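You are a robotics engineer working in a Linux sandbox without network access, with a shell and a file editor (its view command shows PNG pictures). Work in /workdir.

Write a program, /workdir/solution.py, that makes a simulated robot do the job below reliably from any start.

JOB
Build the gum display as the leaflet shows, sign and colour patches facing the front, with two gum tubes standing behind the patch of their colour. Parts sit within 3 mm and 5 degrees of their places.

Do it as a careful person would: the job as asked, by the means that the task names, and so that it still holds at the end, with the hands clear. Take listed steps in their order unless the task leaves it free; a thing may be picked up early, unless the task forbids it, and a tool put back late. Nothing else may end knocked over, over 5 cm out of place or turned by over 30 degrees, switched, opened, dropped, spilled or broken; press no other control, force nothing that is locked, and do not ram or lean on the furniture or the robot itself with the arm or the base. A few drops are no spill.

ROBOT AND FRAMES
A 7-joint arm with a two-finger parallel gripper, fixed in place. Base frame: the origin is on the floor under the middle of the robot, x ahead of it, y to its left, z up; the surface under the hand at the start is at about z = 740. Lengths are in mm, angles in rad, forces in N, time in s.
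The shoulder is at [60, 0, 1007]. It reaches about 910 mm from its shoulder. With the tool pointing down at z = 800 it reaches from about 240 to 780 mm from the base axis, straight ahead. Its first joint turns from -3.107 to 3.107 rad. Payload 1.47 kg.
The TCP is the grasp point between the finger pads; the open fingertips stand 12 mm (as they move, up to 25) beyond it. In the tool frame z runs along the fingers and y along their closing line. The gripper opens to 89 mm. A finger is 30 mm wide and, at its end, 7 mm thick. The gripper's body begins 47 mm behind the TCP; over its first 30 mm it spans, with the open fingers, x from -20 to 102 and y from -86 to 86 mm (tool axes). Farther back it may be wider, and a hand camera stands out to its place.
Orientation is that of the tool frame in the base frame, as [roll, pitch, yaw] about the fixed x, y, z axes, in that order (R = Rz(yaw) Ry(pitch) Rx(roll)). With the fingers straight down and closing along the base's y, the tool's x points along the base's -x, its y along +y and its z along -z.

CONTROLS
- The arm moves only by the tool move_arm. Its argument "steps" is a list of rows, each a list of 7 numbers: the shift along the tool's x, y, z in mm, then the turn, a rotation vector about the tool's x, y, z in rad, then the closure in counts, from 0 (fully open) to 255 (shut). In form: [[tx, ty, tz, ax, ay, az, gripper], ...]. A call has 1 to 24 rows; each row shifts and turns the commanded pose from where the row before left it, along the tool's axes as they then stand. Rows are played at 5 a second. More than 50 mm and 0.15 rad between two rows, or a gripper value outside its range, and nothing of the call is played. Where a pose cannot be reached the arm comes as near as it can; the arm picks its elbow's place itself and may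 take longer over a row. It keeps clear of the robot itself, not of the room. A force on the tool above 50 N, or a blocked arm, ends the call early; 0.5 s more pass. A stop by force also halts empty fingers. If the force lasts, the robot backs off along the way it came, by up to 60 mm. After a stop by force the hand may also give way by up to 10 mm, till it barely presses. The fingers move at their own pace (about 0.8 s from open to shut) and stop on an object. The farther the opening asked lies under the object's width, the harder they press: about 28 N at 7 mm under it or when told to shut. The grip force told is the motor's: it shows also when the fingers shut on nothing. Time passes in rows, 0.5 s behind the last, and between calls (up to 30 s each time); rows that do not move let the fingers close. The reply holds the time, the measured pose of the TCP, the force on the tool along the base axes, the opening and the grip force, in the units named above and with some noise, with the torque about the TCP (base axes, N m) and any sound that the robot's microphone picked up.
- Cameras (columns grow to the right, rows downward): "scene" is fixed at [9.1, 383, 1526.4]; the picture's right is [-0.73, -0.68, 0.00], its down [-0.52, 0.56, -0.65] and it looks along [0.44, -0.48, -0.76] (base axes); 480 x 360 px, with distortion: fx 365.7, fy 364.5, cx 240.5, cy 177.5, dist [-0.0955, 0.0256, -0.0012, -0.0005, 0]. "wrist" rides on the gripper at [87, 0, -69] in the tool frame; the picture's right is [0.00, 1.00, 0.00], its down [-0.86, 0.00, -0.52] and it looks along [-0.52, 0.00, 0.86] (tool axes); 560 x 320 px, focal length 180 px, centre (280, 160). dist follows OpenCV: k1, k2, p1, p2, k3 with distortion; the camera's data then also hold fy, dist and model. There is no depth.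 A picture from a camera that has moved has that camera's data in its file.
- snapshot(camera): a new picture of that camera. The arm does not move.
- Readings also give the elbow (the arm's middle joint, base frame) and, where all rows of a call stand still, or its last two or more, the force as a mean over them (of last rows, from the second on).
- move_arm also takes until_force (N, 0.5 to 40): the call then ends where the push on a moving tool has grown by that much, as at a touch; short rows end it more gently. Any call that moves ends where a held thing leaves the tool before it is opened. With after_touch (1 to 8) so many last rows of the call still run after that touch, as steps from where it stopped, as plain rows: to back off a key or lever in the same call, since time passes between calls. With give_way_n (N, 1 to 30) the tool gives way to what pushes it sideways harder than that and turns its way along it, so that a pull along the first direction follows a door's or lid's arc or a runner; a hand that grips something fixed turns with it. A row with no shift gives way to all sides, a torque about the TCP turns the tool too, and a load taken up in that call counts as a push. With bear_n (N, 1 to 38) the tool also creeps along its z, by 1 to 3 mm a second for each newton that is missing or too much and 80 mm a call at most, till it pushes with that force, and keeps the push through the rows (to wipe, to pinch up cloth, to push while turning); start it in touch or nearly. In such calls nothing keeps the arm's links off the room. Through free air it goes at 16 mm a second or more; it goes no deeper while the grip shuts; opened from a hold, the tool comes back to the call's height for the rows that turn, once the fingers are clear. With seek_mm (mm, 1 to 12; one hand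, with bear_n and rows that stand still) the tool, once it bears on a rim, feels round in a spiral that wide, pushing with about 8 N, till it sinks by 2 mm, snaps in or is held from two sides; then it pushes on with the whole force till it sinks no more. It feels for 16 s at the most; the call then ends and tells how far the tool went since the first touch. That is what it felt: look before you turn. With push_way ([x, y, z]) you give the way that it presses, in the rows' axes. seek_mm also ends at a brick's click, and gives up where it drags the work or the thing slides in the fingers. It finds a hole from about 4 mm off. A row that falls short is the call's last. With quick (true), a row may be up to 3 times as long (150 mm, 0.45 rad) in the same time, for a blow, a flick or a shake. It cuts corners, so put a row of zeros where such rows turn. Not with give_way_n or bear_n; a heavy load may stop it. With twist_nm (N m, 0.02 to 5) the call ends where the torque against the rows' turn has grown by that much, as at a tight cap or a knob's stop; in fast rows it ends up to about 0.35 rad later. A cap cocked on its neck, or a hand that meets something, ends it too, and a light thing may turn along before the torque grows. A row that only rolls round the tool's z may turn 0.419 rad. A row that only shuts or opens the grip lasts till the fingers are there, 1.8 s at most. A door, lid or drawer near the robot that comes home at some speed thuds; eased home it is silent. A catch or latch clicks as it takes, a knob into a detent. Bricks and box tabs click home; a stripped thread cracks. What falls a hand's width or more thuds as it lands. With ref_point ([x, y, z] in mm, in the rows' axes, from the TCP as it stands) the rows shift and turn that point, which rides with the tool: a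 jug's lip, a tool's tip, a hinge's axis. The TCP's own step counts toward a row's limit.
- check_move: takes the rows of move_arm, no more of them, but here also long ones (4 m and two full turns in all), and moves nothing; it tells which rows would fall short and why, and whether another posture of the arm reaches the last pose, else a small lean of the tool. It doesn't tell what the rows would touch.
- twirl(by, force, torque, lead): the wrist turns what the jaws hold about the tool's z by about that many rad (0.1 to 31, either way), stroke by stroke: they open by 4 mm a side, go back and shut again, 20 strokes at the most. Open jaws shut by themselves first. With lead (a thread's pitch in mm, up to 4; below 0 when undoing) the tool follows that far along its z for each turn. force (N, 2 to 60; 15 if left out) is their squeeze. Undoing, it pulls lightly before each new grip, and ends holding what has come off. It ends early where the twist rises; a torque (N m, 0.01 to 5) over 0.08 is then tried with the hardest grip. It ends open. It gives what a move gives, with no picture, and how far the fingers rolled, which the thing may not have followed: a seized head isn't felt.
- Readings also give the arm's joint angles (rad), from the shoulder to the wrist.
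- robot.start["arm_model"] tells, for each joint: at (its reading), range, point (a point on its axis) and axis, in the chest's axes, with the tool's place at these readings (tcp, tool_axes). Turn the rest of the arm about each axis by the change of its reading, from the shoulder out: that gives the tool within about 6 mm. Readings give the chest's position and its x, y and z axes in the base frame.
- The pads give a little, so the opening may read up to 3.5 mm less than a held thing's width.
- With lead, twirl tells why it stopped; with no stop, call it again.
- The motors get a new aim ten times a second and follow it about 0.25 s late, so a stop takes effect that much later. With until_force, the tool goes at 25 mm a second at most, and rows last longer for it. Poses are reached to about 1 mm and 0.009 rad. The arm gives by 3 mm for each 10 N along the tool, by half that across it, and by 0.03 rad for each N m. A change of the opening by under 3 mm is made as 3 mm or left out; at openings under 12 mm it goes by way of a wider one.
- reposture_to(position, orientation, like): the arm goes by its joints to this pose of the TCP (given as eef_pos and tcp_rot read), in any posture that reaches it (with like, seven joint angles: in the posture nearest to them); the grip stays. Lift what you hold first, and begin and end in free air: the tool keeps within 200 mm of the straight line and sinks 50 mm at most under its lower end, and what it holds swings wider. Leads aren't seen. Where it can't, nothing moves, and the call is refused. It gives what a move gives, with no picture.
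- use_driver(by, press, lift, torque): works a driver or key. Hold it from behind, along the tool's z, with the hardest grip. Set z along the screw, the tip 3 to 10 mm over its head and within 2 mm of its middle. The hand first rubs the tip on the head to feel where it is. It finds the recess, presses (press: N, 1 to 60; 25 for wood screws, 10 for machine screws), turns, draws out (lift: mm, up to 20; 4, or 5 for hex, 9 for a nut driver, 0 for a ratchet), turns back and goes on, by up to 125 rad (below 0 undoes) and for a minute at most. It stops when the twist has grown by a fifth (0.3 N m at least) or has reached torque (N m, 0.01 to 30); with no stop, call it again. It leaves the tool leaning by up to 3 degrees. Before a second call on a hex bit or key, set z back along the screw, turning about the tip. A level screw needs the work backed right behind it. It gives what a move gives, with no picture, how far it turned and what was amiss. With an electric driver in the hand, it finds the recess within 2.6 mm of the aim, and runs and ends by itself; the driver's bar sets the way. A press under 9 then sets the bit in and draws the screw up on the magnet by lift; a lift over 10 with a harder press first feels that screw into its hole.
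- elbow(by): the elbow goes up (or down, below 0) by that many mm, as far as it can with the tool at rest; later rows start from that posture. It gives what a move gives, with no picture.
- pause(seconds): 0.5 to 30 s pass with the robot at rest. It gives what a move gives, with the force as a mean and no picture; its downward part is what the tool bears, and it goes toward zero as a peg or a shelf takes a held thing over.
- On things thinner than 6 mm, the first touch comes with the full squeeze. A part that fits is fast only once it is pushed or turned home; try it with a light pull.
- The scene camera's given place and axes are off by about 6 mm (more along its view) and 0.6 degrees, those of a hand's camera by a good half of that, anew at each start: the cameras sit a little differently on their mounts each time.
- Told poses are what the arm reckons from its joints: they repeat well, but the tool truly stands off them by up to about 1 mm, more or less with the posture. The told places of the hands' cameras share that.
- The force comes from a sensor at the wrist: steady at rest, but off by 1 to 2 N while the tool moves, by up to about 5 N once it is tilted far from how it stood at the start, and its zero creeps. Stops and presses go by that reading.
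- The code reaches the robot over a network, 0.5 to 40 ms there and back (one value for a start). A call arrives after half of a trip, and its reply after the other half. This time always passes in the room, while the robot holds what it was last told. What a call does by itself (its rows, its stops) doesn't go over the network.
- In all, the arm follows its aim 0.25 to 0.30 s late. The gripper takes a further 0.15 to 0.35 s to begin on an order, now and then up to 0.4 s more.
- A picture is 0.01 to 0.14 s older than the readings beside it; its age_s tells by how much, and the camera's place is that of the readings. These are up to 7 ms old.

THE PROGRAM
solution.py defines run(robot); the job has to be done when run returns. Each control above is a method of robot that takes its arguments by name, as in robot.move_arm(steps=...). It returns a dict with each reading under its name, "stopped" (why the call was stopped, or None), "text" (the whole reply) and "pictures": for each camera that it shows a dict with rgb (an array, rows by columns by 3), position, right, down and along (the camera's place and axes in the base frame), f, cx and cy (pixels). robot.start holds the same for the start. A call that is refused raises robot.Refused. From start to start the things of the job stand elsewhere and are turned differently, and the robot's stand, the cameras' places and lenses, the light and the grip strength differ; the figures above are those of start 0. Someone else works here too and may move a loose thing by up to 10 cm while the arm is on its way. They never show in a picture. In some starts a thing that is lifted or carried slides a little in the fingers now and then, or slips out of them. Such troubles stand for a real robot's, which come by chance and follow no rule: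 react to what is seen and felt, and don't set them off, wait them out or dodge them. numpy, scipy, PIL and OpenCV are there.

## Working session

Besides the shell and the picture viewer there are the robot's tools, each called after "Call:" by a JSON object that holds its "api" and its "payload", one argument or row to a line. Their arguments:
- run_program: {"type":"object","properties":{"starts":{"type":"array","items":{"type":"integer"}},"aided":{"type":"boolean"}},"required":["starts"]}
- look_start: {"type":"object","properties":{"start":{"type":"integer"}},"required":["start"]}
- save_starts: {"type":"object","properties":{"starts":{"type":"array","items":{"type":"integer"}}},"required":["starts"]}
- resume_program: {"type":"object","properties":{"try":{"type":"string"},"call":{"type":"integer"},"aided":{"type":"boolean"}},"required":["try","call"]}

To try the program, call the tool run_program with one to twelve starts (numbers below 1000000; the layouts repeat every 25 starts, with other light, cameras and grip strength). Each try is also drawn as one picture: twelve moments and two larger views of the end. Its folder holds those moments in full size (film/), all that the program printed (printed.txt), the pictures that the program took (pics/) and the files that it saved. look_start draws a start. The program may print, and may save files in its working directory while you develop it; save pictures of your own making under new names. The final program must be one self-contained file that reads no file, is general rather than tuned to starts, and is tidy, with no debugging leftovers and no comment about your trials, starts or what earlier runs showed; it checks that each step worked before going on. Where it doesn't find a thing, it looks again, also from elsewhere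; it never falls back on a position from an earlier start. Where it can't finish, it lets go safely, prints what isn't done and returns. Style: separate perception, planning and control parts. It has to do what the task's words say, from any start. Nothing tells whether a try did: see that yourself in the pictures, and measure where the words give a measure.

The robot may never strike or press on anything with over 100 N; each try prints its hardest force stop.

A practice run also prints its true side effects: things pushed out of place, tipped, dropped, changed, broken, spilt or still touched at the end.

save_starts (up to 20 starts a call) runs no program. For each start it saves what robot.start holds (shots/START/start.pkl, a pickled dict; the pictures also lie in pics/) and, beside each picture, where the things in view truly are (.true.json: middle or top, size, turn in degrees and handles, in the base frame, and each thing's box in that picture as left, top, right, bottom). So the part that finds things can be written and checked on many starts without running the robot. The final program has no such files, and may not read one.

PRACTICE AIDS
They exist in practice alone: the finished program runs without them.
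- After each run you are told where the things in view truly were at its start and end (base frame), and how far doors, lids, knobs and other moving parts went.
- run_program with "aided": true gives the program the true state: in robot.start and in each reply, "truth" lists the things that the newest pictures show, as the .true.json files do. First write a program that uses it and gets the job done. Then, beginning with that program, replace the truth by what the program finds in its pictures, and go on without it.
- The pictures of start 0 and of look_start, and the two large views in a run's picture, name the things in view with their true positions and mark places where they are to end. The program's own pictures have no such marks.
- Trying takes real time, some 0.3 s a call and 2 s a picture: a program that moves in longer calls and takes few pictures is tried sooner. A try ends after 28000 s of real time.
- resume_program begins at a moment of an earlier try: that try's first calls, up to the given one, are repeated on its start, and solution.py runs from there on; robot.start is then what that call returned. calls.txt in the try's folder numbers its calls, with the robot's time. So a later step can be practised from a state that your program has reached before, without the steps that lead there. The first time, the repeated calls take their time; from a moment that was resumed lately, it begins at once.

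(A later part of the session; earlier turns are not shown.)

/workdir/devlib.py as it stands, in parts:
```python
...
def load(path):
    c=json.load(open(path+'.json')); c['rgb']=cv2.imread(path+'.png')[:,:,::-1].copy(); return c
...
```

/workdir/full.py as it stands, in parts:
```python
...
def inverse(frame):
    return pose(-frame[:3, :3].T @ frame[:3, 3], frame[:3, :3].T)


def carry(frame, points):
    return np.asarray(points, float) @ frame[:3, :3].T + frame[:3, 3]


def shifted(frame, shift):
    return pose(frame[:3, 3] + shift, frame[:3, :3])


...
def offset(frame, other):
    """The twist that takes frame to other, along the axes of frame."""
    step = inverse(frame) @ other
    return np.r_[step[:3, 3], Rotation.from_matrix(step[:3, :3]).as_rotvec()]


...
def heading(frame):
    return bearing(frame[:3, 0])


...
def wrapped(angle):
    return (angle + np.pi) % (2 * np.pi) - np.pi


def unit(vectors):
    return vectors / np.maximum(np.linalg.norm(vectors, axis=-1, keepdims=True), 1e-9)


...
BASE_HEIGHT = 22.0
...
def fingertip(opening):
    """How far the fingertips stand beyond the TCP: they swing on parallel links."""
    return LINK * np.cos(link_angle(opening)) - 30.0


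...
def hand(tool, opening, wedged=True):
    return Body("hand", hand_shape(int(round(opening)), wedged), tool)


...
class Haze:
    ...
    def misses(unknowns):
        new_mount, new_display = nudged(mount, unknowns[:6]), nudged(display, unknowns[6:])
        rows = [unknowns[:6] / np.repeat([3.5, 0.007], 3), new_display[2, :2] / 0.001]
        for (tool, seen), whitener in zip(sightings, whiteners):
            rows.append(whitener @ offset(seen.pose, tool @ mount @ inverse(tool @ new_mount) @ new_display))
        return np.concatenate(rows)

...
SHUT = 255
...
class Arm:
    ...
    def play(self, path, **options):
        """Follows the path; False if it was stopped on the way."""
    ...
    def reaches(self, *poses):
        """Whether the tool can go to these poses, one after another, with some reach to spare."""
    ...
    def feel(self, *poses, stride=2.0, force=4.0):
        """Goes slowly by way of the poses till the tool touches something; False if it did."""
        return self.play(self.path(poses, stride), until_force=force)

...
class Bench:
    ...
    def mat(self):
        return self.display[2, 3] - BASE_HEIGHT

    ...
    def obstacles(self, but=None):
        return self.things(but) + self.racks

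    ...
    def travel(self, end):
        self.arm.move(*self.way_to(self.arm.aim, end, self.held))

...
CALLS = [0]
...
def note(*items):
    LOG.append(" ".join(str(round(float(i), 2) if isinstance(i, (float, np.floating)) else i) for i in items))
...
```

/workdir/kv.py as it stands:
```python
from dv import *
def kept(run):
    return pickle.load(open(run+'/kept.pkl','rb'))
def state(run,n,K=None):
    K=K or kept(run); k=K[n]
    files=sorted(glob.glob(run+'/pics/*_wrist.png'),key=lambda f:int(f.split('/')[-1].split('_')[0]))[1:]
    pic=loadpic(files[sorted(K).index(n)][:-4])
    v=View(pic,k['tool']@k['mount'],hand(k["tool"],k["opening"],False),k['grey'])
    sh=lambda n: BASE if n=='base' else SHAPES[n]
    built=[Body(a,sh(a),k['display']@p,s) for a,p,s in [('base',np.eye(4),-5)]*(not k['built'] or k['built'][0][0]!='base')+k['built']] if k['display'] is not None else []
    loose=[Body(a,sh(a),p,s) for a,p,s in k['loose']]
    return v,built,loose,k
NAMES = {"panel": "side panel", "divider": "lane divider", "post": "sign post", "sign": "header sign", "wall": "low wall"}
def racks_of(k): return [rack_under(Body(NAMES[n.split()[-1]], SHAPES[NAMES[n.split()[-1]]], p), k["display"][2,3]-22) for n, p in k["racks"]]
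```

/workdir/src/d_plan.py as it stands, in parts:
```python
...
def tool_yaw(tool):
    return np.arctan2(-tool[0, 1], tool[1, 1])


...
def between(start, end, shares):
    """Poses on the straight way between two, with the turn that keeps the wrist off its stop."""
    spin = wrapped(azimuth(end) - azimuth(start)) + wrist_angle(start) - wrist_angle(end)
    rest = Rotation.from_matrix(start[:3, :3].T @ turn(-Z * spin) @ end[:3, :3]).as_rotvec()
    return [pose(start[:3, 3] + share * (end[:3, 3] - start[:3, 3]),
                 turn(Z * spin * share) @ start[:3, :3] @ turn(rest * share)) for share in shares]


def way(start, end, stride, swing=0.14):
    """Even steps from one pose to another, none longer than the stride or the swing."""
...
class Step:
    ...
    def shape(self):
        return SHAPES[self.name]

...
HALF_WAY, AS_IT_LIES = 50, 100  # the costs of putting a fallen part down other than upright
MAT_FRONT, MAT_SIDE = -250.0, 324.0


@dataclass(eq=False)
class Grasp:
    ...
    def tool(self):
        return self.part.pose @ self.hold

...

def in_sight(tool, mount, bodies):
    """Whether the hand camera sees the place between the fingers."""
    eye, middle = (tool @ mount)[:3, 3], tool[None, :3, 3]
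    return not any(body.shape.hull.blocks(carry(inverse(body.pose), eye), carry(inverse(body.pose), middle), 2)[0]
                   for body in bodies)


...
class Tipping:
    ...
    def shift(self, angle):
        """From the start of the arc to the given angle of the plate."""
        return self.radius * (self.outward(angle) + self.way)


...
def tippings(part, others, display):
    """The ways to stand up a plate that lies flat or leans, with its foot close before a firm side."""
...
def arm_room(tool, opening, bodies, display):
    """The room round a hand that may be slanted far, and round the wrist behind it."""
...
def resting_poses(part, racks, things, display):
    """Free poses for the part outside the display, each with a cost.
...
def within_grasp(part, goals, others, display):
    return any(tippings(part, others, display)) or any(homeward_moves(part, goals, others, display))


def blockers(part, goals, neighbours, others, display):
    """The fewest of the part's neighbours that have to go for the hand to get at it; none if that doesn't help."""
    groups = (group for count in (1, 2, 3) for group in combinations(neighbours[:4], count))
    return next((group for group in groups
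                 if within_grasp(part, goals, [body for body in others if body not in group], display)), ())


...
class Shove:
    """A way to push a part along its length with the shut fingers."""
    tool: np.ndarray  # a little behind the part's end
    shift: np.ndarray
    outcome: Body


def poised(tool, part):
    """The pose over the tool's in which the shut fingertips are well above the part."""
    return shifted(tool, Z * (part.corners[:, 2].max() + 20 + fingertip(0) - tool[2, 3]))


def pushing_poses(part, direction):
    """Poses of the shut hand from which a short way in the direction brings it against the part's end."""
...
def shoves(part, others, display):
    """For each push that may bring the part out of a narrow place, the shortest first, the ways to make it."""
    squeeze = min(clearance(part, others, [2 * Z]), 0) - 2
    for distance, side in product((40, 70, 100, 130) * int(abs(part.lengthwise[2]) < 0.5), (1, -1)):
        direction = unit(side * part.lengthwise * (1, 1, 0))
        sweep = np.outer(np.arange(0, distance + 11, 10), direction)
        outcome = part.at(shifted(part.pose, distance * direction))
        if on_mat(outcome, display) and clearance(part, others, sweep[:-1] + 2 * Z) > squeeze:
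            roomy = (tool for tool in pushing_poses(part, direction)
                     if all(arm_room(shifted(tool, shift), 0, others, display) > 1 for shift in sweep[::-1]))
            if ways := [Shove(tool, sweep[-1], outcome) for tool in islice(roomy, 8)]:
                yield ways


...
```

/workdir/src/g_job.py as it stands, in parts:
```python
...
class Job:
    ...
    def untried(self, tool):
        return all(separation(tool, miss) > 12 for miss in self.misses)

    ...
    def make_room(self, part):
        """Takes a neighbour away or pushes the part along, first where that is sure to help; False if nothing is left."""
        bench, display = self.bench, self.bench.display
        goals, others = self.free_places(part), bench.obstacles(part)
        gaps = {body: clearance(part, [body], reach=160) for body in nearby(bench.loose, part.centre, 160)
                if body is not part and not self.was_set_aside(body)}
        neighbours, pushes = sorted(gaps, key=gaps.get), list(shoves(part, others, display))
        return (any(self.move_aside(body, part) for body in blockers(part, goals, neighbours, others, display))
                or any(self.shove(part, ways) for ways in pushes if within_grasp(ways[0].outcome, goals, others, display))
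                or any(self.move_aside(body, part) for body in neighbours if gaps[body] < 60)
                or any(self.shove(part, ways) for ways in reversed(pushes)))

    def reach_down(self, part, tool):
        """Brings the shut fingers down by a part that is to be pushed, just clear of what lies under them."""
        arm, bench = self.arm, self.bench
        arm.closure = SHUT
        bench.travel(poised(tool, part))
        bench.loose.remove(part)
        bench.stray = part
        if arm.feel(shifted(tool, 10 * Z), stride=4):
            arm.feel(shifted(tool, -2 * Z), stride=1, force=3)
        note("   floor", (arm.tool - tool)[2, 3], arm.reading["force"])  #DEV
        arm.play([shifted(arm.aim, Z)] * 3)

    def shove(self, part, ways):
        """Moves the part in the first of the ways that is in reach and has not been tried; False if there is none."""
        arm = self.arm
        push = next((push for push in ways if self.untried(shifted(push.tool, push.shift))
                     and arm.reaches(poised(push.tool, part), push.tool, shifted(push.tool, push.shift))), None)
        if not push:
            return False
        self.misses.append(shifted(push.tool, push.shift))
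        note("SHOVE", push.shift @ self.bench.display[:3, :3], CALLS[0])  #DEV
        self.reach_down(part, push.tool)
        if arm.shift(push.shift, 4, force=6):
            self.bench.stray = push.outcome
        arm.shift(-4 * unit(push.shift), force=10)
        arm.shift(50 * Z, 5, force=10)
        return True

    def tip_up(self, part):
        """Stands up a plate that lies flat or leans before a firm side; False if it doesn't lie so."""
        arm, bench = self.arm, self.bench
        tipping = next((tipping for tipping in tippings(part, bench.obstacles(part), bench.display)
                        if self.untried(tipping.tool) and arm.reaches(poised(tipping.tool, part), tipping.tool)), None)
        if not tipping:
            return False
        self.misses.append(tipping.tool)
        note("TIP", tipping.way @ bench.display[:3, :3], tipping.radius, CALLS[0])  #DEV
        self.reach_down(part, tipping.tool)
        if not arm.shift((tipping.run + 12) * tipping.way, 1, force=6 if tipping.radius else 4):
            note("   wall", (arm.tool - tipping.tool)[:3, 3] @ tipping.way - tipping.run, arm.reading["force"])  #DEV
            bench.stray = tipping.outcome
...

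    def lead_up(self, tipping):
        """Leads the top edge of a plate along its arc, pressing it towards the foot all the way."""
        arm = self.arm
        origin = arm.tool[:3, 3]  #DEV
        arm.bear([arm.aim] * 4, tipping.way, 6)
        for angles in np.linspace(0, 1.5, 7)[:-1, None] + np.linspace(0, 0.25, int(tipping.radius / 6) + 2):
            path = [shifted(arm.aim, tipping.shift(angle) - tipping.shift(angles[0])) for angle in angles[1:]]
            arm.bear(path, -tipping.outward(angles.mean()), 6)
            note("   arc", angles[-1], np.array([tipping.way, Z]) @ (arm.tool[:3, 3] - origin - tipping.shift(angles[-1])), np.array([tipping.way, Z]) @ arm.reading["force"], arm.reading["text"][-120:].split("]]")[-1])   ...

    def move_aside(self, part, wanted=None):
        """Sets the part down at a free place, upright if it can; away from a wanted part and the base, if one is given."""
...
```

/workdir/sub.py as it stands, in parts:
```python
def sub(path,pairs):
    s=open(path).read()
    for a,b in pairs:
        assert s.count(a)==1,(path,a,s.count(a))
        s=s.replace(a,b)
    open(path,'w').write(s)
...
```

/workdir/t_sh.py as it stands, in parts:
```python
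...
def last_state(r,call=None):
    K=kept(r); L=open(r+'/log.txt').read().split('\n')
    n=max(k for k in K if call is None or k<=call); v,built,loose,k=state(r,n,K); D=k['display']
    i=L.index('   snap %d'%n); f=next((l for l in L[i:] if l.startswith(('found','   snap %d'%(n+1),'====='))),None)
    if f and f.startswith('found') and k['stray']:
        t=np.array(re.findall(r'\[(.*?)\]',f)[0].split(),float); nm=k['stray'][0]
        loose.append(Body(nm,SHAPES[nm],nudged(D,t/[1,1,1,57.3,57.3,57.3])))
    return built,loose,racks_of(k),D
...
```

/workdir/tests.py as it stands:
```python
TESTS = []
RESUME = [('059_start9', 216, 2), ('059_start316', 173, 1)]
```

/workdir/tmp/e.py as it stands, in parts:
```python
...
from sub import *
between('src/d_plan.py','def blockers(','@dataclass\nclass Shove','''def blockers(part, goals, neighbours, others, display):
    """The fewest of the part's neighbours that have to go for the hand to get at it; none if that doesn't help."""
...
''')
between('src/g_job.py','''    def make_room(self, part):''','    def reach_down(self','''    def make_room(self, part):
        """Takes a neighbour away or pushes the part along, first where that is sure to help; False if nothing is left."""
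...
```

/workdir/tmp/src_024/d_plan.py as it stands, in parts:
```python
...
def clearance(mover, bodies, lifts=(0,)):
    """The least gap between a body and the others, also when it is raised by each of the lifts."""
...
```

```bash
cd /workdir && ls runs | tail -12 && cat lg.sh && cat t_sh.py && grep -v "snap\|see \|opened\|closed" runs/060_start9/log.txt | cut -c1-220 | head -120
```

```text
058_start318
058_start319
058_start320
058_start321
059_start104
059_start316
059_start320
059_start6
059_start8
059_start9
060_start9
061_start316
for r in "$@"; do echo "## $r"; grep "^found\|SETBACK\|^TIP\|^SHOVE\|^grasp\|=====\|   wall \|floor" $r/log.txt | awk '/=====/{go=1} go' | cut -c1-150 | sed 's/it had to be moved.*/moved/'; done
from kv import *
import sys,re
def last_state(r,call=None):
    K=kept(r); L=open(r+'/log.txt').read().split('\n')
    n=max(k for k in K if call is None or k<=call); v,built,loose,k=state(r,n,K); D=k['display']
    i=L.index('   snap %d'%n); f=next((l for l in L[i:] if l.startswith(('found','   snap %d'%(n+1),'====='))),None)
    if f and f.startswith('found') and k['stray']:
        t=np.array(re.findall(r'\[(.*?)\]',f)[0].split(),float); nm=k['stray'][0]
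        loose.append(Body(nm,SHAPES[nm],nudged(D,t/[1,1,1,57.3,57.3,57.3])))
    return built,loose,racks_of(k),D
if __name__=='__main__':
  for a in sys.argv[2:]:
    r,*c=a.split(':'); built,loose,racks,D=last_state(r,int(c[0]) if c else None)
    for part in [b for b in loose if b.kind==sys.argv[1]]:
        things=built+[b for b in loose if b is not part]; others=things+racks; t=time.time()
        goals=list(resting_poses(part,racks,things,D))
        ok=within_grasp(part,goals,others,D); print('##',a,offset(D,part.pose)*[1,1,1,57,57,57],'graspable',ok,'goals',len(goals),'%.0fs'%(time.time()-t))
        print('   tips',[(t.way@D[:3,:3],round(t.run),t.radius) for t in tippings(part,others,D)])
        if ok: continue
        for s in [w[0] for w in shoves(part,others,D)]: print('   shove',s.shift@D[:3,:3],'tool',offset(D,s.tool)[:3]+[0,0,22-fingertip(0)],round(np.degrees(wrapped(tool_yaw(s.tool)-heading(D)))),within_grasp(s.outcome,goals,others,D))
        
unwound [0.464, -0.389, -0.003, 2.103, -0.003, 1.421, 0.065] None
move error [ 0.66  0.02 -1.27 -0.81  4.   -1.86]
base [(0.48, 82), (0.41, 80), (0.66, 107)]
   display [ 0.81 -1.27  0.  ] 4.55 0.98 209
    guess [363.19 301.23 779.94] [-0.39 -0.39 -0.83] 0.61
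    guess [373.26 307.59 749.83] [-0.71 -0.7   0.07] 0.58
    guess [360.93 322.71 748.76] [-0.72 -0.69  0.04] 0.53
    guess [383.61 298.95 749.61] [-0.69 -0.72  0.07] 0.52
    guess [355.24 293.09 779.36] [-0.05 -0.07 -1.  ] 0.47
    guess [365.55 315.53 758.02] [-0.67 -0.65  0.37] 0.47
    guess [366.81 304.72 777.95] [ 0.  0. -1.] 0.46
    guess [374.68 305.56 762.06] [-0.59 -0.61  0.53] 0.46
    guess [379.21 268.9  777.76] [-0.09 -0.08 -0.99] 0.45
    guess [341.05 322.93 778.52] [-0.39 -0.41 -0.82] 0.45
    guess [396.61 289.16 749.05] [-0.67 -0.74  0.07] 0.44
    guess [338.68 342.75 752.61] [-0.69 -0.72 -0.05] 0.43
    fallen [370.69 287.86 776.33] [0.32 0.35 0.88] 0.16 47 294
    fallen [397.91 304.12 786.85] [-0.03 -0.03  1.  ] 0.26 65 137
    fallen [319.73 263.04 782.3 ] [ 0.25 -0.04  0.97] 0.13 46 270
    fallen [315.57 252.39 762.95] [-0.01 -0.45  0.89] 0.06 8 128
    fallen [354.38 293.56 760.26] [-0.09 -0.08  0.99] 0.23 97 292
    fallen [343.79 283.51 714.29] [-0. -0.  1.] 0.0 0 0
    fallen [297.91 237.65 766.08] [0.03 0.03 1.  ] 0.0 0 0
    fallen [299.23 240.09 766.57] [-0.02 -0.04  1.  ] 0.72 90 99
    fallen [365.07 304.52 783.96] [-0.44 -0.44 -0.78] 0.47 65 126
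    fallen [365.17 304.62 784.14] [-0.44 -0.44 -0.78] 0.39 68 133
    fallen [373.26 307.59 749.83] [-0.71 -0.7   0.07] 0.5 0 0
    fallen [373.26 307.59 749.83] [-0.71 -0.7   0.07] 0.5 0 0
    fallen [360.93 322.71 748.76] [-0.72 -0.69  0.04] 0.05 0 18
    fallen [350.38 312.62 747.37] [-0.71 -0.7   0.05] 0.0 0 0
    fallen [383.61 298.95 749.61] [-0.69 -0.72  0.07] 0.05 0 20
    fallen [362.88 300.28 748.08] [-0.71 -0.7   0.08] 0.0 0 0
    fallen [352.45 293.55 767.16] [-0.01  0.09 -1.  ] 0.3 92 305
    fallen [355.26 292.05 779.79] [-0.05 -0.12 -0.99] 0.19 65 343
    fallen [368.5  315.62 750.99] [-0.66 -0.71  0.25] 0.3 35 105
    fallen [354.9  320.94 732.7 ] [-0.26 -0.84  0.48] 0.19 47 169
    fallen [368.73 307.9  770.53] [ 0.04  0.07 -1.  ] 0.12 31 256
    fallen [376.65 312.   780.51] [ 0.16 -0.25 -0.96] 0.16 44 268
    fallen [381.6  309.1  756.05] [-0.57 -0.65  0.49] 0.13 22 145
    fallen [373.43 314.15 755.09] [-0.55 -0.54  0.64] 0.09 17 164
    fallen [373.58 270.4  778.9 ] [-0.12 -0.14 -0.98] 0.13 55 341
    fallen [336.99 266.49 736.5 ] [-0.55 -0.53 -0.65] 0.0 0 0
    fallen [340.22 320.26 774.84] [-0.51 -0.63 -0.59] 0.14 49 246
    fallen [355.41 317.85 783.22] [-0.41 -0.47 -0.78] 0.31 59 156
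    fallen [397.32 287.62 749.85] [-0.69 -0.72  0.08] 0.04 3 103
    fallen [383.   270.83 765.8 ] [-0.65 -0.74 -0.19] 0.05 15 246
    fallen [337.76 340.79 751.67] [-0.62 -0.78 -0.06] 0.04 4 90
    fallen [332.51 344.28 822.9 ] [-0.03 -0.41 -0.91] 0.09 52 570
    fallen [377.25 316.63 786.13] [0.08 0.09 0.99] 0.51 48 80
    fallen [381.53 323.88 786.97] [-0.08 -0.08  0.99] 0.34 61 105
    fallen [373.45 314.07 784.79] [0.18 0.13 0.97] 0.66 122 180
    fallen [380.9  321.67 787.01] [-0.04 -0.04  1.  ] 0.4 81 127
    fallen [304.12 238.77 782.7 ] [0.1  0.04 0.99] 0.46 161 315
    fallen [306.95 243.14 798.02] [ 0.02 -0.01  1.  ] 0.23 116 449
    fallen [313.47 240.11 824.38] [0.06 0.1  0.99] 0.28 122 354
    fallen [302.73 241.66 769.3 ] [-0.18 -0.18  0.97] 0.33 48 147
    fallen [365.89 305.34 786.19] [0.45 0.45 0.77] 0.89 110 113
    fallen [296.33 235.26 742.7 ] [-0.1   0.13  0.99] 0.0 0 0
    fallen [303.6  242.02 761.12] [-0.02 -0.05  1.  ] 0.58 95 155
    fallen [379.96 322.86 793.82] [-0.14 -0.13  0.98] 0.31 160 358
    fallen [380.85 321.66 786.98] [-0.03 -0.04  1.  ] 0.4 80 126
    fallen [303.9  240.35 762.96] [-0.13 -0.07  0.99] 0.39 14 34
    fallen [296.56 240.32 771.93] [ 0.13 -0.    0.99] 0.6 130 214
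    fallen [365.88 305.34 786.17] [0.45 0.45 0.77] 0.89 110 113
    fallen [381.22 321.4  786.86] [-0.04 -0.03  1.  ] 0.33 61 107
    fallen [298.5  241.43 755.48] [ 0.07 -0.01  1.  ] 0.41 71 128
    fallen [294.   234.59 774.29] [0.27 0.27 0.93] 0.63 188 277
    fallen [381.43 321.53 787.03] [-0.04 -0.04  1.  ] 0.36 67 111
    best (0.89, 110)
found medium wall [-141.86  201.99   -7.73    0.16   39.57   -0.11] [365.89 305.34 786.19]
===== medium wall [0 0 0] call 236
unwound [0.747, -0.342, 0.051, 2.058, 0.017, 1.429, 0.087] None
grasp 241 [ 0.  99.5 90.1] width 3.0 from [ 0.18 -0.18 -0.97] to [ 0.18 -0.18 -0.97] [0. 0. 1.] 
   at grasp [ 0.25 -1.03  0.26  2.25 -0.71  3.74]
   held [ 0.29  0.55  0.   -0.63  0.   -4.54] 0.83 113
   slide 0.25 0.54 0.0
   held [ 0.   -0.07  0.    1.66 -0.    2.6 ] 0.66 162
   line up 0.7
   stopped: 260 stopped in row 6: touch [505.7 102.9 837.2] [0.0, 0.6, 0.7] 3.1
   gap -1.57 [0.0, 0.6, 0.7] [-0.37  0.02  1.52  1.64  1.94  3.32]
SETBACK room had to be made round it
unwound [0.225, -0.396, 0.007, 2.105, 0.002, 1.433, 0.028] None
base [(0.64, 104), (0.4, 66), (0.39, 66)]
   display [-0.31  0.19  0.  ] -1.28 0.96 204
move error [-0.21 -1.09 -0.75 -3.58 -3.01 -8.16]
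    guess [593.96 -30.98 831.96] [ 0.65  0.64 -0.4 ] 0.17
    guess [745.79 241.85 807.87] [ 0.64 -0.75  0.15] 0.17
    guess [764.55 231.39 807.73] [-0.66  0.61 -0.44] 0.15
    guess [695.26 206.73 865.99] [ 0.47 -0.5   0.73] 0.14
    guess [757.31 228.23 797.76] [ 0.56 -0.78  0.28] 0.13
    guess [741.76 197.64 824.24] [0.65 0.08 0.76] 0.13
    guess [709.88 217.53 864.07] [ 0.46 -0.73  0.5 ] 0.13
    guess [732.67 230.55 824.39] [ 0.64 -0.72  0.27] 0.13
    guess [700.32 219.35 866.26] [ 0.7  -0.68  0.22] 0.13
    guess [723.9  224.93 863.54] [ 0.39 -0.91  0.13] 0.13
    guess [716.05 217.59 865.73] [ 0.2  -0.88  0.44] 0.12
    guess [570.14  40.64 830.74] [-0.45  0.27 -0.85] 0.12
    fallen [575.07  33.08 783.84] [-0. -0.  1.] 0.91 196 203
    fallen [574.33  32.38 790.44] [0.03 0.03 1.  ] 0.87 215 245
    fallen [379.9  318.26 786.47] [ 0.05 -0.01  1.  ] 0.43 12 28
    fallen [377.42 345.62 801.54] [-0.17 -0.22  0.96] 0.53 31 56
    fallen [595.39 -28.82 832.61] [ 0.63  0.62 -0.47] 0.39 209 468
    fallen [593.16 -32.11 831.82] [ 0.62  0.68 -0.38] 0.42 242 501
    fallen [745.57 243.06 808.58] [ 0.67 -0.73  0.14] 0.37 85 231
    fallen [746.34 243.81 813.12] [ 0.65 -0.75  0.12] 0.48 128 237
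    fallen [768.25 228.5  812.18] [-0.61  0.63 -0.48] 0.33 78 236
    fallen [769.79 223.37 813.79] [-0.56  0.63 -0.54] 0.32 66 204
    fallen [697.99 206.85 866.18] [ 0.45 -0.51  0.73] 0.21 90 423
    fallen [697.82 210.4  862.35] [ 0.49 -0.49  0.72] 0.24 96 398
    fallen [755.05 226.34 798.61] [ 0.54 -0.79  0.28] 0.35 88 249
    fallen [749.   212.52 788.46] [ 0.5  -0.82  0.27] 0.39 86 223
    fallen [740.07 190.9  822.78] [0.68 0.08 0.73] 0.24 75 309
    fallen [742.09 183.19 818.77] [0.65 0.28 0.71] 0.31 119 294
    fallen [709.54 221.1  862.69] [ 0.49 -0.73  0.48] 0.27 69 257
    fallen [709.8  221.94 859.63] [ 0.42 -0.74  0.53] 0.3 98 323
    fallen [730.27 232.49 825.89] [ 0.66 -0.71  0.25] 0.24 60 253
    fallen [737.51 243.17 819.71] [ 0.66 -0.75  0.1 ] 0.44 103 231
    fallen [698.48 217.06 869.35] [ 0.68 -0.69  0.25] 0.27 53 183
    fallen [693.68 213.99 870.59] [ 0.76 -0.62  0.17] 0.38 94 246
    fallen [726.22 225.05 860.78] [ 0.37 -0.92  0.14] 0.43 75 174
```

```bash
cd /workdir && grep "^found\|SETBACK\|^TIP\|^SHOVE\|^grasp\|=====\|   wall \|floor\|stopped" runs/060_start9/log.txt | cut -c1-170; cat kv.py; python3 -c "
import json,glob
t=json.load(open(glob.glob('shots/9/pics/*scene.true.json')[0]))
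for x in (t if isinstance(t,list) else t.get('things',t)): print(x)
" 2>&1 | cut -c1-250 | head -40
```

```text
found medium wall [-141.86  201.99   -7.73    0.16   39.57   -0.11] [365.89 305.34 786.19]
===== medium wall [0 0 0] call 236
grasp 241 [ 0.  99.5 90.1] width 3.0 from [ 0.18 -0.18 -0.97] to [ 0.18 -0.18 -0.97] [0. 0. 1.] 
   stopped: 260 stopped in row 6: touch [505.7 102.9 837.2] [0.0, 0.6, 0.7] 3.1
SETBACK room had to be made round it
found header sign [-164.41 -138.95  -21.98   -0.     -0.     -0.12] [574.87  33.11 783.28]
grasp 289 [ 0.   -0.   58.62] width 5.0 from [-0.45 -0.45 -0.77] to [-0.  0. -1.] [0. 0. 1.] 
found medium wall [-142.11  200.7    -3.47 -127.24   -0.1  -127.24] [374.49 312.73 765.78]
SETBACK things have been moved
grasp 312 [  0.     0.   129.92] width 12.0 from [-0.  0. -1.] to [ 0. -0. -1.] [0. 0. 1.] 
   stopped: 336 stopped in row 19: touch [456.1 109.6 878.1] [-0.5, 0.0, 1.6] 12.0
SETBACK room had to be made round it
found sign post [-194.56   -1.11  -21.95   -0.     -0.     44.73] [456.79 110.14 814.8 ]
SHOVE [  -0.09 -140.      0.  ] 363
   stopped: 366 stopped in row 4: touch [286.8 402.3 806.1] [-0.5, -0.4, 1.8] 0.0
   floor 17.05 [-0.5, -0.4, 1.8]
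SETBACK room had to be made round it
found medium wall [-142.26  200.33   -3.43 -127.22   -0.14 -127.22] [374.54 312.64 765.82]
SHOVE [   0.31 -140.      0.  ] 408
   stopped: 410 stopped in row 3: touch [280.3 397.5 805.3] [-0.2, -0.1, 0.8] 0.0
   floor 12.86 [-0.2, -0.1, 0.8]
SETBACK room had to be made round it
found medium wall [-142.32  200.98   -3.46 -127.27   -0.04 -127.27] [374.33 312.78 765.79]
SHOVE [   0.08 -140.      0.  ] 453
   stopped: 456 stopped in row 3: touch [290.8 407.3 806.2] [0.6, 0.0, 0.9] 0.0
   floor 13.79 [0.6, 0.0, 0.9]
SETBACK room had to be made round it
found medium wall [-142.51  200.72   -3.45   -0.1    90.01    0.1 ] [374.47 312.7  765.81]
SHOVE [   0.3 -140.     0. ] 497
   stopped: 500 stopped in row 2: touch [283.3 405.4 814.1] [-0.6, 0.1, 1.8] 0.0
   floor 25.03 [-0.6, 0.1, 1.8]
SETBACK room had to be made round it
found medium wall [-142.51  200.81   -3.44 -127.25   -0.08 -127.25] [374.57 312.72 765.81]
SHOVE [   0.17 -140.      0.  ] 544
   stopped: 546 stopped in row 2: touch [287.7 400.4 811.8] [0.5, -0.9, 1.4] 0.0
   floor 19.38 [0.5, -0.9, 1.4]
SETBACK room had to be made round it
found medium wall [-142.11  201.01   -3.44 -127.25   -0.09 -127.25] [374.45 312.66 765.81]
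SHOVE [   0.2 -140.     0. ] 588
   stopped: 591 stopped in row 2: touch [283.6 404.4 813.8] [-0.4, -0.4, 3.6] 0.0
   floor 24.72 [-0.4, -0.4, 3.6]
SETBACK room had to be made round it
found medium wall [-142.53  201.04   -3.46   -0.04   90.01    0.04] [374.52 312.81 765.8 ]
SHOVE [   0.12 -140.      0.  ] 633
   stopped: 636 stopped in row 13: touch [287.6 399.3 792.7] [0.3, -0.7, 2.2] 0.0
   floor 0.29 [0.3, -0.7, 2.2]
SETBACK room had to be made round it
found medium wall [-141.78   66.     -4.93    5.9    90.33    5.44] [469.7  217.32 764.07]
grasp 666 [ 0.    0.   70.36] width 34.6 from [ 0.  0. -1.] to [-0. -0. -1.] [0. 0. 1.] 
   stopped: 681 stopped in row 6: touch [382.9 419.6 818.5] [0.7, -1.6, 1.6] 34.8
SETBACK room had to be made round it
found white gum tube [-28.75 270.78 -21.97   0.    -0.   -39.77] [382.32 419.41 785.29]
SHOVE [ -0.52 -80.     0.  ] 707
   stopped: 711 stopped in row 12: touch [381.4 306.8 789.2] [0.9, -1.4, 1.7] 0.0
   floor -0.84 [0.9, -1.4, 1.7]
SETBACK room had to be made round it
found medium wall [-142.86   -2.02   -9.34    4.23   91.16    3.42] [517.12 168.25 759.23]
grasp 740 [-14.48   0.    63.08] width 34.6 from [ 0.41  0.28 -0.87] to [ 0.35  0.35 -0.87] [0. 0. 1.] 
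   stopped: 756 stopped in row 7: touch [789.8  13.8 825.6] [0.6, -1.4, 2.5] 34.8
SETBACK room had to be made round it
found orange gum tube [ -11.42 -304.68   -6.07    0.      0.    -44.77] [800.35  23.79 801.18]
grasp 796 [ 8.72  0.   70.56] width 34.59 from [-0.22 -0.14 -0.97] to [-0.18 -0.18 -0.97] [0. 0. 1.] 
   stopped: 811 stopped in row 5: touch [359.5 298.7 835.1] [0.6, -1.5, 1.7] 34.8
SETBACK room had to be made round it
from dv import *
def kept(run):
    return pickle.load(open(run+'/kept.pkl','rb'))
def state(run,n,K=None):
    K=K or kept(run); k=K[n]
    files=sorted(glob.glob(run+'/pics/*_wrist.png'),key=lambda f:int(f.split('/')[-1].split('_')[0]))[1:]
    pic=loadpic(files[sorted(K).index(n)][:-4])
    v=View(pic,k['tool']@k['mount'],hand(k["tool"],k["opening"],False),k['grey'])
    sh=lambda n: BASE if n=='base' else SHAPES[n]
    built=[Body(a,sh(a),k['display']@p,s) for a,p,s in [('base',np.eye(4),-5)]*(not k['built'] or k['built'][0][0]!='base')+k['built']] if k['display'] is not None else []
    loose=[Body(a,sh(a),p,s) for a,p,s in k['loose']]
    return v,built,loose,k
NAMES = {"panel": "side panel", "divider": "lane divider", "post": "sign post", "sign": "header sign", "wall": "low wall"}
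def racks_of(k): return [rack_under(Body(NAMES[n.split()[-1]], SHAPES[NAMES[n.split()[-1]]], p), k["display"][2,3]-22) for n, p in k["racks"]]
{'name': 'side panel', 'centre': [719.0, 104.0, 802.0], 'size': [5.0, 124.0, 98.0], 'yaw': -45.0, 'tilt': 0, 'foot_top_z': [753.0, 851.0], 'box': [273, 210, 336, 257]}
{'name': 'side panel', 'centre': [800.0, 23.0, 802.0], 'size': [5.0, 124.0, 98.0], 'yaw': -45.0, 'tilt': 0, 'foot_top_z': [753.0, 851.0], 'box': [294, 253, 367, 303]}
{'name': 'step block', 'centre': [409.0, 386.0, 763.0], 'size': [176.0, 38.0, 28.0], 'yaw': -45.0, 'tilt': 0, 'foot_top_z': [749.0, 777.0], 'box': [225, 124, 255, 166]}
{'name': 'low wall', 'centre': [299.0, 238.0, 776.0], 'size': [216.0, 5.0, 46.0], 'yaw': -45.0, 'tilt': 0, 'foot_top_z': [753.0, 799.0], 'box': [169, 129, 183, 184]}
{'name': 'medium wall', 'centre': [353.0, 292.0, 785.0], 'size': [216.0, 5.0, 64.0], 'yaw': -45.0, 'tilt': 0, 'foot_top_z': [753.0, 817.0], 'box': [194, 119, 213, 178]}
{'name': 'tall wall', 'centre': [326.0, 265.0, 790.0], 'size': [216.0, 5.0, 74.0], 'yaw': -45.0, 'tilt': 0, 'foot_top_z': [753.0, 827.0], 'box': [181, 118, 199, 181]}
{'name': 'lane divider', 'centre': [692.0, 131.0, 777.0], 'size': [5.0, 120.0, 48.0], 'yaw': -45.0, 'tilt': 0, 'foot_top_z': [753.0, 801.0], 'box': [268, 222, 309, 243]}
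{'name': 'lane divider', 'centre': [746.0, 77.0, 777.0], 'size': [5.0, 120.0, 48.0], 'yaw': -45.0, 'tilt': 0, 'foot_top_z': [753.0, 801.0], 'box': [281, 242, 340, 270]}
{'name': 'lane divider', 'centre': [773.0, 50.0, 777.0], 'size': [5.0, 120.0, 48.0], 'yaw': -45.0, 'tilt': 0, 'foot_top_z': [753.0, 801.0], 'box': [287, 257, 350, 286]}
{'name': 'sign post', 'centre': [435.0, 470.0, 820.0], 'size': [16.0, 12.0, 135.0], 'yaw': -45.0, 'tilt': 0, 'foot_top_z': [753.0, 888.0], 'box': [258, 93, 264, 133]}
{'name': 'sign post', 'centre': [491.0, 414.0, 820.0], 'size': [16.0, 12.0, 135.0], 'yaw': -45.0, 'tilt': 0, 'foot_top_z': [753.0, 888.0], 'box': [266, 106, 274, 147]}
{'name': 'header sign', 'centre': [380.0, 319.0, 789.0], 'size': [210.0, 3.0, 72.0], 'yaw': -45.0, 'tilt': 0, 'foot_top_z': [753.0, 825.0], 'box': [208, 116, 227, 176]}
{'name': 'teal gum tube', 'centre': [605.0, 43.0, 787.0], 'size': [35.0, 35.0, 76.0], 'yaw': -10.0, 'tilt': 0, 'foot_top_z': [749.0, 825.0], 'box': [230, 221, 247, 258]}
{'name': 'teal gum tube', 'centre': [605.0, -54.0, 787.0], 'size': [35.0, 35.0, 76.0], 'yaw': -61.0, 'tilt': 0, 'foot_top_z': [749.0, 825.0], 'box': [202, 253, 223, 293]}
{'name': 'orange gum tube', 'centre': [701.0, -54.0, 787.0], 'size': [35.0, 35.0, 76.0], 'yaw': 24.0, 'tilt': 0, 'foot_top_z': [749.0, 825.0], 'box': [249, 274, 271, 315]}
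{'name': 'orange gum tube', 'centre': [491.0, 50.0, 787.0], 'size': [35.0, 35.0, 76.0], 'yaw': -37.0, 'tilt': 0, 'foot_top_z': [749.0, 825.0], 'box': [184, 200, 203, 237]}
```

```bash
cd /workdir && cp -r src tmp/src_061 && python3 - <<'E'
from sub import *
sub('src/d_plan.py',[
('''MAT_FRONT, MAT_SIDE = -250.0, 324.0
''','''MAT_FRONT, MAT_SIDE = -250.0, 324.0
CLUTTER = 75.0  # how high the things beside the mat are taken to be
'''),
('''def in_sight(tool, mount, bodies):''','''def clear_of_clutter(tool, display):
    """Whether the shut hand keeps off whatever may lie beside the mat."""
    _, y, z = carry(inverse(display) @ tool, hand(tool, 0).shape.skin).T
    return not ((np.abs(y) > MAT_SIDE + 16) & (z < CLUTTER - BASE_HEIGHT)).any()


def leans_on(part, body):
    return not (part.stands or part.flat) and clearance(part, [body]) < 2


def in_sight(tool, mount, bodies):'''),
('''            roomy = (tool for tool in pushing_poses(part, direction)
                     if all(arm_room(shifted(tool, shift), 0, others, display) > 1 for shift in sweep[::-1]))''',
'''            roomy = (tool for tool in pushing_poses(part, direction) if clear_of_clutter(tool, display)
                     and all(arm_room(shifted(tool, shift), 0, others, display) > 1 for shift in sweep[::-1]))'''),
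])
sub('src/g_job.py',[
('''        return (any(self.move_aside(body, part) for body in blockers(part, goals, neighbours, others, display))
''','''        bystanders = [body for body in neighbours if not leans_on(part, body)]
        return (any(self.move_aside(body, part) for body in blockers(part, goals, bystanders, others, display))
'''),
])
E
echo "TESTS = []
RESUME = [('059_start9', 216, 2)]" > tests.py; ./build.sh; export OMP_NUM_THREADS=1 OPENBLAS_NUM_THREADS=1; python3 t_sh.py wall runs/060_start9:236 2>&1 | tail -20
```

```text
## runs/060_start9:236 [-215.75  202.31  -17.49    0.03   -0.01    0.2 ] graspable True goals 10 3s
   tips []
## runs/060_start9:236 [-141.86  201.99   -7.73    0.16   39.36   -0.11] graspable False goals 20 4s
   tips []
```

```bash
cd /workdir && ls runs/060_start9 runs/060_start9/film | head -40; ls runs/060_start9/pics | head -20; cat t_ov.py
```

```text
runs/060_start9:
calls.txt
film
film.png
kept.pkl
log.txt
pics
printed.txt
solution.py

runs/060_start9/film:
00_0s.png
01_53s.png
02_99s.png
03_157s.png
04_223s.png
05_352s.png
06_492s.png
07_724s.png
08_863s.png
09_1065s.png
10_1254s.png
11_1549s.png
250_wrist.json
250_wrist.png
258_wrist.json
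258_wrist.png
259_wrist.json
259_wrist.png
262_wrist.json
262_wrist.png
265_wrist.json
265_wrist.png
269_wrist.json
269_wrist.png
272_wrist.json
272_wrist.png
281_wrist.json
281_wrist.png
285_wrist.json
285_wrist.png
291_wrist.json
291_wrist.png
import sys
from kv import *
run=sys.argv[1]; K=kept(run); x0,y0,x1,y1,z=map(float,sys.argv[2].split(','))
ims=[]
for n in sys.argv[3:]:
    v,b,l,k=state(run,int(n),K)
    im=np.uint8(255*(v.rgb[:,:,::-1]/255)**.7)
    im=cv2.resize(im,None,fx=z,fy=z,interpolation=cv2.INTER_CUBIC)
    B=b+l+([Body(k['held'][0],SHAPES[k['held'][0]],k['tool']@k['held'][1])] if k['held'] else [])+([Body(k['stray'][0],SHAPES[k['stray'][0]],k['stray'][1])] if k['stray'] else [])
    for body in B:
        t=Traces(v,body,[x for x in B if x is not body],2,spacing=5)
        for p in t.places: cv2.circle(im,tuple(np.int32(np.round((p+.5)*z-.5))),1,(255,255,0) if body.shape is not BASE else (255,0,255),-1)
    im=im[::-1,::-1][int(y0*z):int(y1*z),int(x0*z):int(x1*z)].copy()
    cv2.putText(im,n,(10,30),0,.8,(0,255,255),2); ims.append(im)
grid(ims,3 if len(ims)%3==0 else 2)
```

View /workdir/runs/060_start9/film.png

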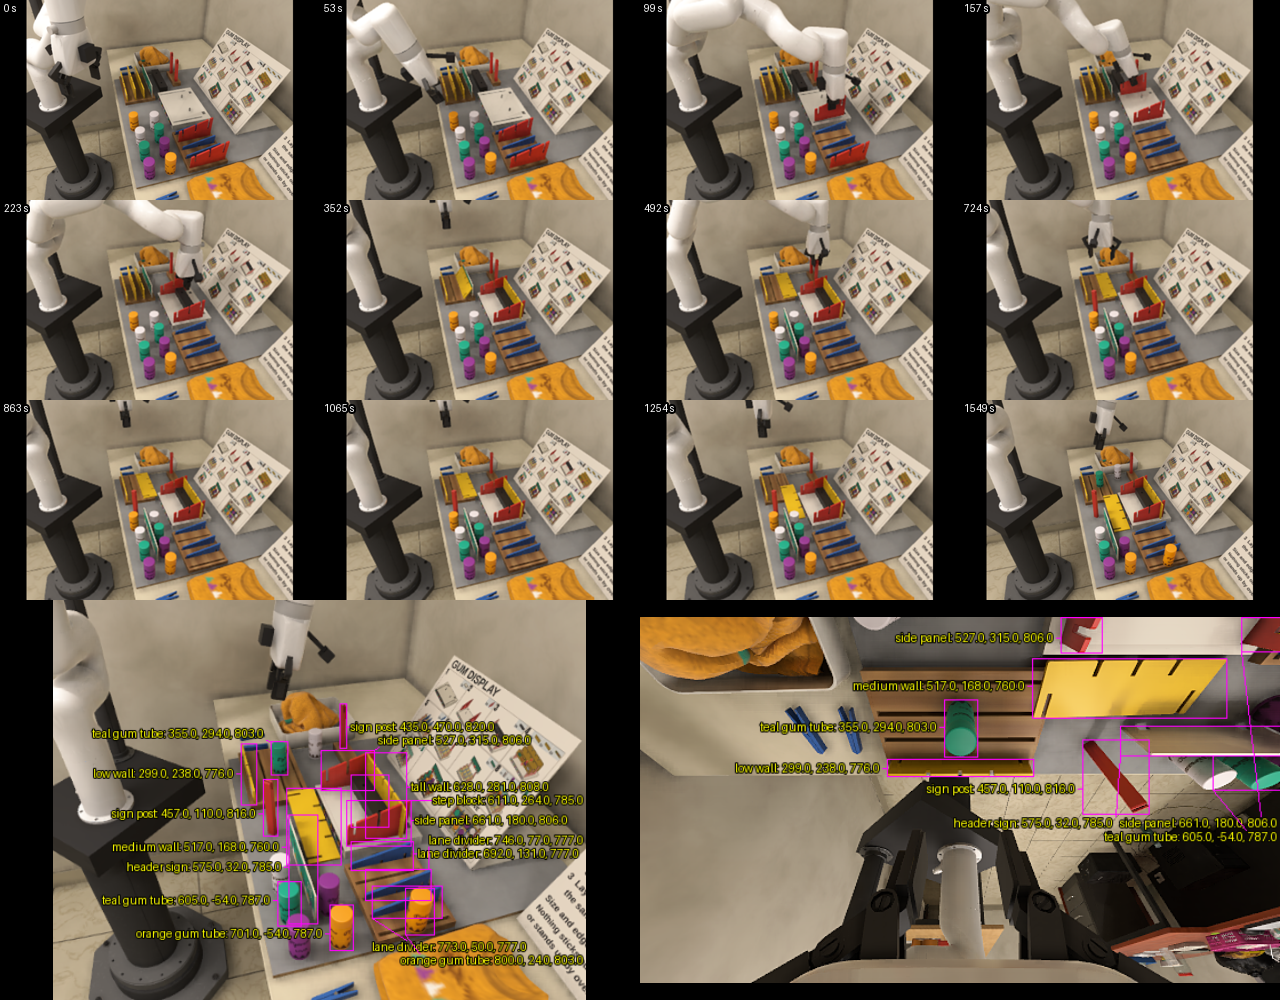

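```bash
cd /workdir && python3 - <<'E'
from sub import *
between('src/d_plan.py','def clear_of_clutter(','def leans_on(','''def overhang(tool, display):
    """How far the shut hand reaches in among whatever may lie beside the mat."""
    _, y, z = carry(inverse(display) @ tool, hand(tool, 0).shape.skin).T
    return (np.abs(y)[z < CLUTTER - BASE_HEIGHT] - MAT_SIDE - 15).max(initial=0)


''')
sub('src/d_plan.py',[
('''            roomy = (tool for tool in pushing_poses(part, direction) if clear_of_clutter(tool, display)
                     and all(arm_room(shifted(tool, shift), 0, others, display) > 1 for shift in sweep[::-1]))''',
'''            tools = sorted(pushing_poses(part, direction), key=lambda tool: np.ceil(overhang(tool, display) / 4))
            roomy = (tool for tool in tools
                     if all(arm_room(shifted(tool, shift), 0, others, display) > 1 for shift in sweep[::-1]))'''),
])
E
./build.sh; export OMP_NUM_THREADS=1 OPENBLAS_NUM_THREADS=1; grep -n "def overhang" -A8 src/d_plan.py; cat > t_sh2.py <<'E'
from t_sh import *
r,c=sys.argv[1].split(':'); built,loose,racks,D=last_state(r,int(c))
part=[b for b in loose if b.name==sys.argv[2]][0]
things=built+[b for b in loose if b is not part]; others=things+racks; t=time.time()
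goals=list(resting_poses(part,racks,things,D))
print([ (round(c),offset(D,g)[:3].round()) for c,g in goals])
for w in shoves(part,others,D):
    print('shove',w[0].shift@D[:3,:3],within_grasp(w[0].outcome,goals,others,D),'%.0fs'%(time.time()-t))
    for s in w: print('    ',carry(inverse(D)@s.tool,Z*fingertip(0))+[0,0,22],round(np.degrees(wrapped(tool_yaw(s.tool)-heading(D)))),s.tool[:3,2]@D[:3,:3],overhang(s.tool,D).round())
E
python3 t_sh2.py runs/060_start9:236 "medium wall"
```

```text
263:def overhang(tool, display):
264-    """How far the shut hand reaches in among whatever may lie beside the mat."""
265-    _, y, z = carry(inverse(display) @ tool, hand(tool, 0).shape.skin).T
266-    return (np.abs(y)[z < CLUTTER - BASE_HEIGHT] - MAT_SIDE - 15).max(initial=0)
267-
268-
269-def leans_on(part, body):
270-    return not (part.stands or part.flat) and clearance(part, [body]) < 2
271-
[(0, array([-178.,  202.,  -18.])), (0, array([-178.,  202.,  -18.])), (0, array([-140.,  202.,  -18.])), (0, array([-140.,  202.,  -18.])), (3, array([-165.,  -70.,  -22.])), (3, array([-165.,  -70.,  -22.])), (3, array([-165.,  -70.,  -22.])), (3, array([-165.,  -70.,  -22.])), (3, array([-165., -140.,  -22.])), (3, array([-165., -140.,  -22.])), (3, array([-165., -210.,  -22.])), (3, array([-165., -210.,  -22.])), (102, array([-165.,  -70.,  -22.])), (102, array([-165.,  -70.,  -22.])), (102, array([-165.,  -70.,  -22.])), (102, array([-165.,  -70.,  -22.])), (103, array([-165., -140.,  -22.])), (103, array([-165., -140.,  -22.])), (103, array([-165., -210.,  -22.])), (103, array([-165., -210.,  -22.]))]
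shove [ -0.13 -50.     0.  ] True 6s
     [-136.17  331.98   24.97] -90 [ 0.  0. -1.] 10.0
     [-136.17  331.98   24.97] 90 [ 0.  0. -1.] 10.0
     [-129.18  327.96   41.47] 180 [ 0.  0. -1.] 12.0
     [-121.18  327.94   40.4 ] 180 [ 0.3  -0.   -0.96] 15.0
     [-129.18  327.96   40.4 ] 180 [ 0.3  -0.   -0.96] 15.0
     [-136.18  327.98   35.97] 180 [ 0.  0. -1.] 14.0
     [-136.18  327.98   40.4 ] 180 [-0.3   0.   -0.96] 14.0
     [-121.18  327.94   45.9 ] 180 [ 0.3  -0.   -0.96] 12.0
shove [ -0.22 -80.     0.  ] True 12s
     [-136.17  331.98   24.97] -90 [ 0.  0. -1.] 10.0
     [-136.17  331.98   24.97] 90 [ 0.  0. -1.] 10.0
     [-129.18  327.96   41.47] 180 [ 0.  0. -1.] 12.0
     [-121.18  327.94   40.4 ] 180 [ 0.3  -0.   -0.96] 15.0
     [-129.18  327.96   40.4 ] 180 [ 0.3  -0.   -0.96] 15.0
     [-136.18  327.98   35.97] 180 [ 0.  0. -1.] 14.0
     [-136.18  327.98   40.4 ] 180 [-0.3   0.   -0.96] 14.0
     [-121.18  327.94   45.9 ] 180 [ 0.3  -0.   -0.96] 12.0
shove [  -0.3 -110.     0. ] True 19s
     [-136.17  331.98   24.97] -90 [ 0.  0. -1.] 10.0
     [-136.17  331.98   24.97] 90 [ 0.  0. -1.] 10.0
     [-129.18  327.96   41.47] 180 [ 0.  0. -1.] 12.0
     [-121.18  327.94   40.4 ] 180 [ 0.3  -0.   -0.96] 15.0
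     [-129.18  327.96   40.4 ] 180 [ 0.3  -0.   -0.96] 15.0
     [-136.18  327.98   35.97] 180 [ 0.  0. -1.] 14.0
     [-136.18  327.98   40.4 ] 180 [-0.3   0.   -0.96] 14.0
     [-121.18  327.94   45.9 ] 180 [ 0.3  -0.   -0.96] 12.0
shove [  -0.38 -140.      0.  ] True 26s
     [-136.17  331.98   24.97] -90 [ 0.  0. -1.] 10.0
     [-136.17  331.98   24.97] 90 [ 0.  0. -1.] 10.0
     [-129.18  327.96   41.47] 180 [ 0.  0. -1.] 12.0
     [-121.18  327.94   40.4 ] 180 [ 0.3  -0.   -0.96] 15.0
     [-129.18  327.96   40.4 ] 180 [ 0.3  -0.   -0.96] 15.0
     [-136.18  327.98   35.97] 180 [ 0.  0. -1.] 14.0
     [-136.18  327.98   40.4 ] 180 [-0.3   0.   -0.96] 14.0
     [-121.18  327.94   45.9 ] 180 [ 0.3  -0.   -0.96] 12.0
```

```bash
cd /workdir && python3 - <<'E'
from sub import *
between('src/g_job.py','    def reach_down(','    def lead_up(','''    def reach_down(self, part, tool):
        """Brings the shut fingers down by a part that is to be pushed; False if they are stopped on the way."""
        arm, bench = self.arm, self.bench
        arm.closure = SHUT
        bench.travel(poised(tool, part))
        bench.loose.remove(part)
        bench.stray = part
        if arm.feel(shifted(tool, 10 * Z), stride=4):
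            arm.feel(shifted(tool, -2 * Z), stride=1, force=3)
        excess = arm.tool[2, 3] - tool[2, 3]
        note("   floor", excess, arm.reading["force"])  #DEV
        arm.play([shifted(arm.aim, Z)] * 3)
        return excess < 6

    def shove(self, part, ways):
        """Moves the part in the first of the ways that is in reach and has not been tried; False if there is none."""
        arm = self.arm
        push = next((push for push in ways if self.untried(push.tool) and self.untried(push.end)
                     and arm.reaches(poised(push.tool, part), push.tool, push.end)), None)
        if not push:
            return False
        note("SHOVE", push.shift @ self.bench.display[:3, :3], CALLS[0])  #DEV
        if self.reach_down(part, push.tool):
            self.misses.append(push.end)
            if arm.shift(push.shift, 4, force=6):
                self.bench.stray = push.outcome
            arm.shift(-4 * unit(push.shift), force=10)
        else:
            self.misses.append(push.tool)
        arm.shift(50 * Z, 5, force=10)
        return True

    def tip_up(self, part):
        """Stands up a plate that lies flat or leans before a firm side; False if it doesn't lie so."""
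        arm, bench = self.arm, self.bench
        tipping = next((tipping for tipping in tippings(part, bench.obstacles(part), bench.display)
                        if self.untried(tipping.tool) and arm.reaches(poised(tipping.tool, part), tipping.tool)), None)
        if not tipping:
            return False
        self.misses.append(tipping.tool)
        note("TIP", tipping.way @ bench.display[:3, :3], tipping.radius, CALLS[0])  #DEV
        if self.reach_down(part, tipping.tool) and not arm.shift((tipping.run + 12) * tipping.way, 1, force=6 if tipping.radius else 4):
            note("   wall", (arm.tool - tipping.tool)[:3, 3] @ tipping.way - tipping.run, arm.reading["force"])  #DEV
            bench.stray = tipping.outcome
            if tipping.radius:
                self.lead_up(tipping)
            else:
                arm.shift(-4 * tipping.way, 1, force=10)
        arm.shift(25 * Z, 4, force=15)
        return True

''')
sub('src/d_plan.py',[('''    shift: np.ndarray
    outcome: Body

''','''    shift: np.ndarray
    outcome: Body

    @property
    def end(self):
        return shifted(self.tool, self.shift)

''')])
E
./build.sh
```

```text
(no output)
```

Call:
{"api": "resume_program", "payload": {
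  "try": "059_start9",
  "call": 216,
  "aided": true
}}

```text
start 9: the program ran to its end; ended at 1486 s after 468 calls; force stops 0; side effects: none; picture: runs/062_start9/film.png
truly, at the start (base frame, mm): side panel middle [719.0, 104.0, 802.0], turned -45.0 degrees; side panel middle [800.0, 23.0, 802.0], turned -45.0 degrees; step block middle [409.0, 386.0, 763.0], turned -45.0 degrees; low wall middle [299.0, 238.0, 776.0], turned -45.0 degrees; medium wall middle [353.0, 292.0, 785.0], turned -45.0 degrees; tall wall middle [326.0, 265.0, 790.0], turned -45.0 degrees; lane divider middle [692.0, 131.0, 777.0], turned -45.0 degrees; lane divider middle [746.0, 77.0, 777.0], turned -45.0 degrees; lane divider middle [773.0, 50.0, 777.0], turned -45.0 degrees; sign post middle [435.0, 470.0, 820.0], turned -45.0 degrees; sign post middle [491.0, 414.0, 820.0], turned -45.0 degrees; header sign middle [380.0, 319.0, 789.0], turned -45.0 degrees; teal gum tube middle [605.0, 43.0, 787.0], turned -10.0 degrees; teal gum tube middle [605.0, -54.0, 787.0], turned -61.0 degrees; orange gum tube middle [701.0, -54.0, 787.0], turned 24.0 degrees; orange gum tube middle [491.0, 50.0, 787.0], turned -37.0 degrees
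truly, at the end (base frame, mm): side panel middle [661.0, 180.0, 806.0], turned -45.0 degrees; side panel middle [527.0, 315.0, 806.0], turned -45.0 degrees; step block middle [611.0, 264.0, 785.0], turned -45.0 degrees; low wall middle [299.0, 238.0, 776.0], turned -45.0 degrees; medium wall middle [367.0, 304.0, 788.0], turned -45.0 degrees; tall wall middle [628.0, 281.0, 808.0], turned -45.0 degrees; lane divider middle [692.0, 131.0, 777.0], turned -45.0 degrees; lane divider middle [746.0, 77.0, 777.0], turned -45.0 degrees; lane divider middle [773.0, 50.0, 777.0], turned -45.0 degrees; sign post middle [435.0, 470.0, 820.0], turned -45.0 degrees; sign post middle [491.0, 414.0, 820.0], turned -45.0 degrees; header sign middle [381.0, 321.0, 789.0], turned -45.0 degrees; teal gum tube middle [605.0, 42.0, 787.0], turned -10.0 degrees; teal gum tube middle [605.0, -54.0, 787.0], turned -61.0 degrees; orange gum tube middle [702.0, -54.0, 787.0], turned 24.0 degrees; orange gum tube middle [491.0, 49.0, 787.0], turned -37.0 degrees
medium wall: room had to be made round it
medium wall: room had to be made round it
medium wall: room had to be made round it
medium wall: room had to be made round it
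medium wall: room had to be made round it
medium wall: room had to be made round it
medium wall: room had to be made round it
medium wall: room had to be made round it
medium wall: room had to be made round it
medium wall: room had to be made round it
medium wall: room had to be made round it
medium wall: room had to be made round it
medium wall: room had to be made round it
medium wall: room had to be made round it
Stopped: the medium wall could not be put in place.
Not in place: medium wall, low wall, lane divider, lane divider, lane divider, sign post, sign post, header sign, teal gum tube, orange gum tube, purple gum tube, white gum tube, teal gum tube, orange gum tube, purple gum tube, white gum tube.
```

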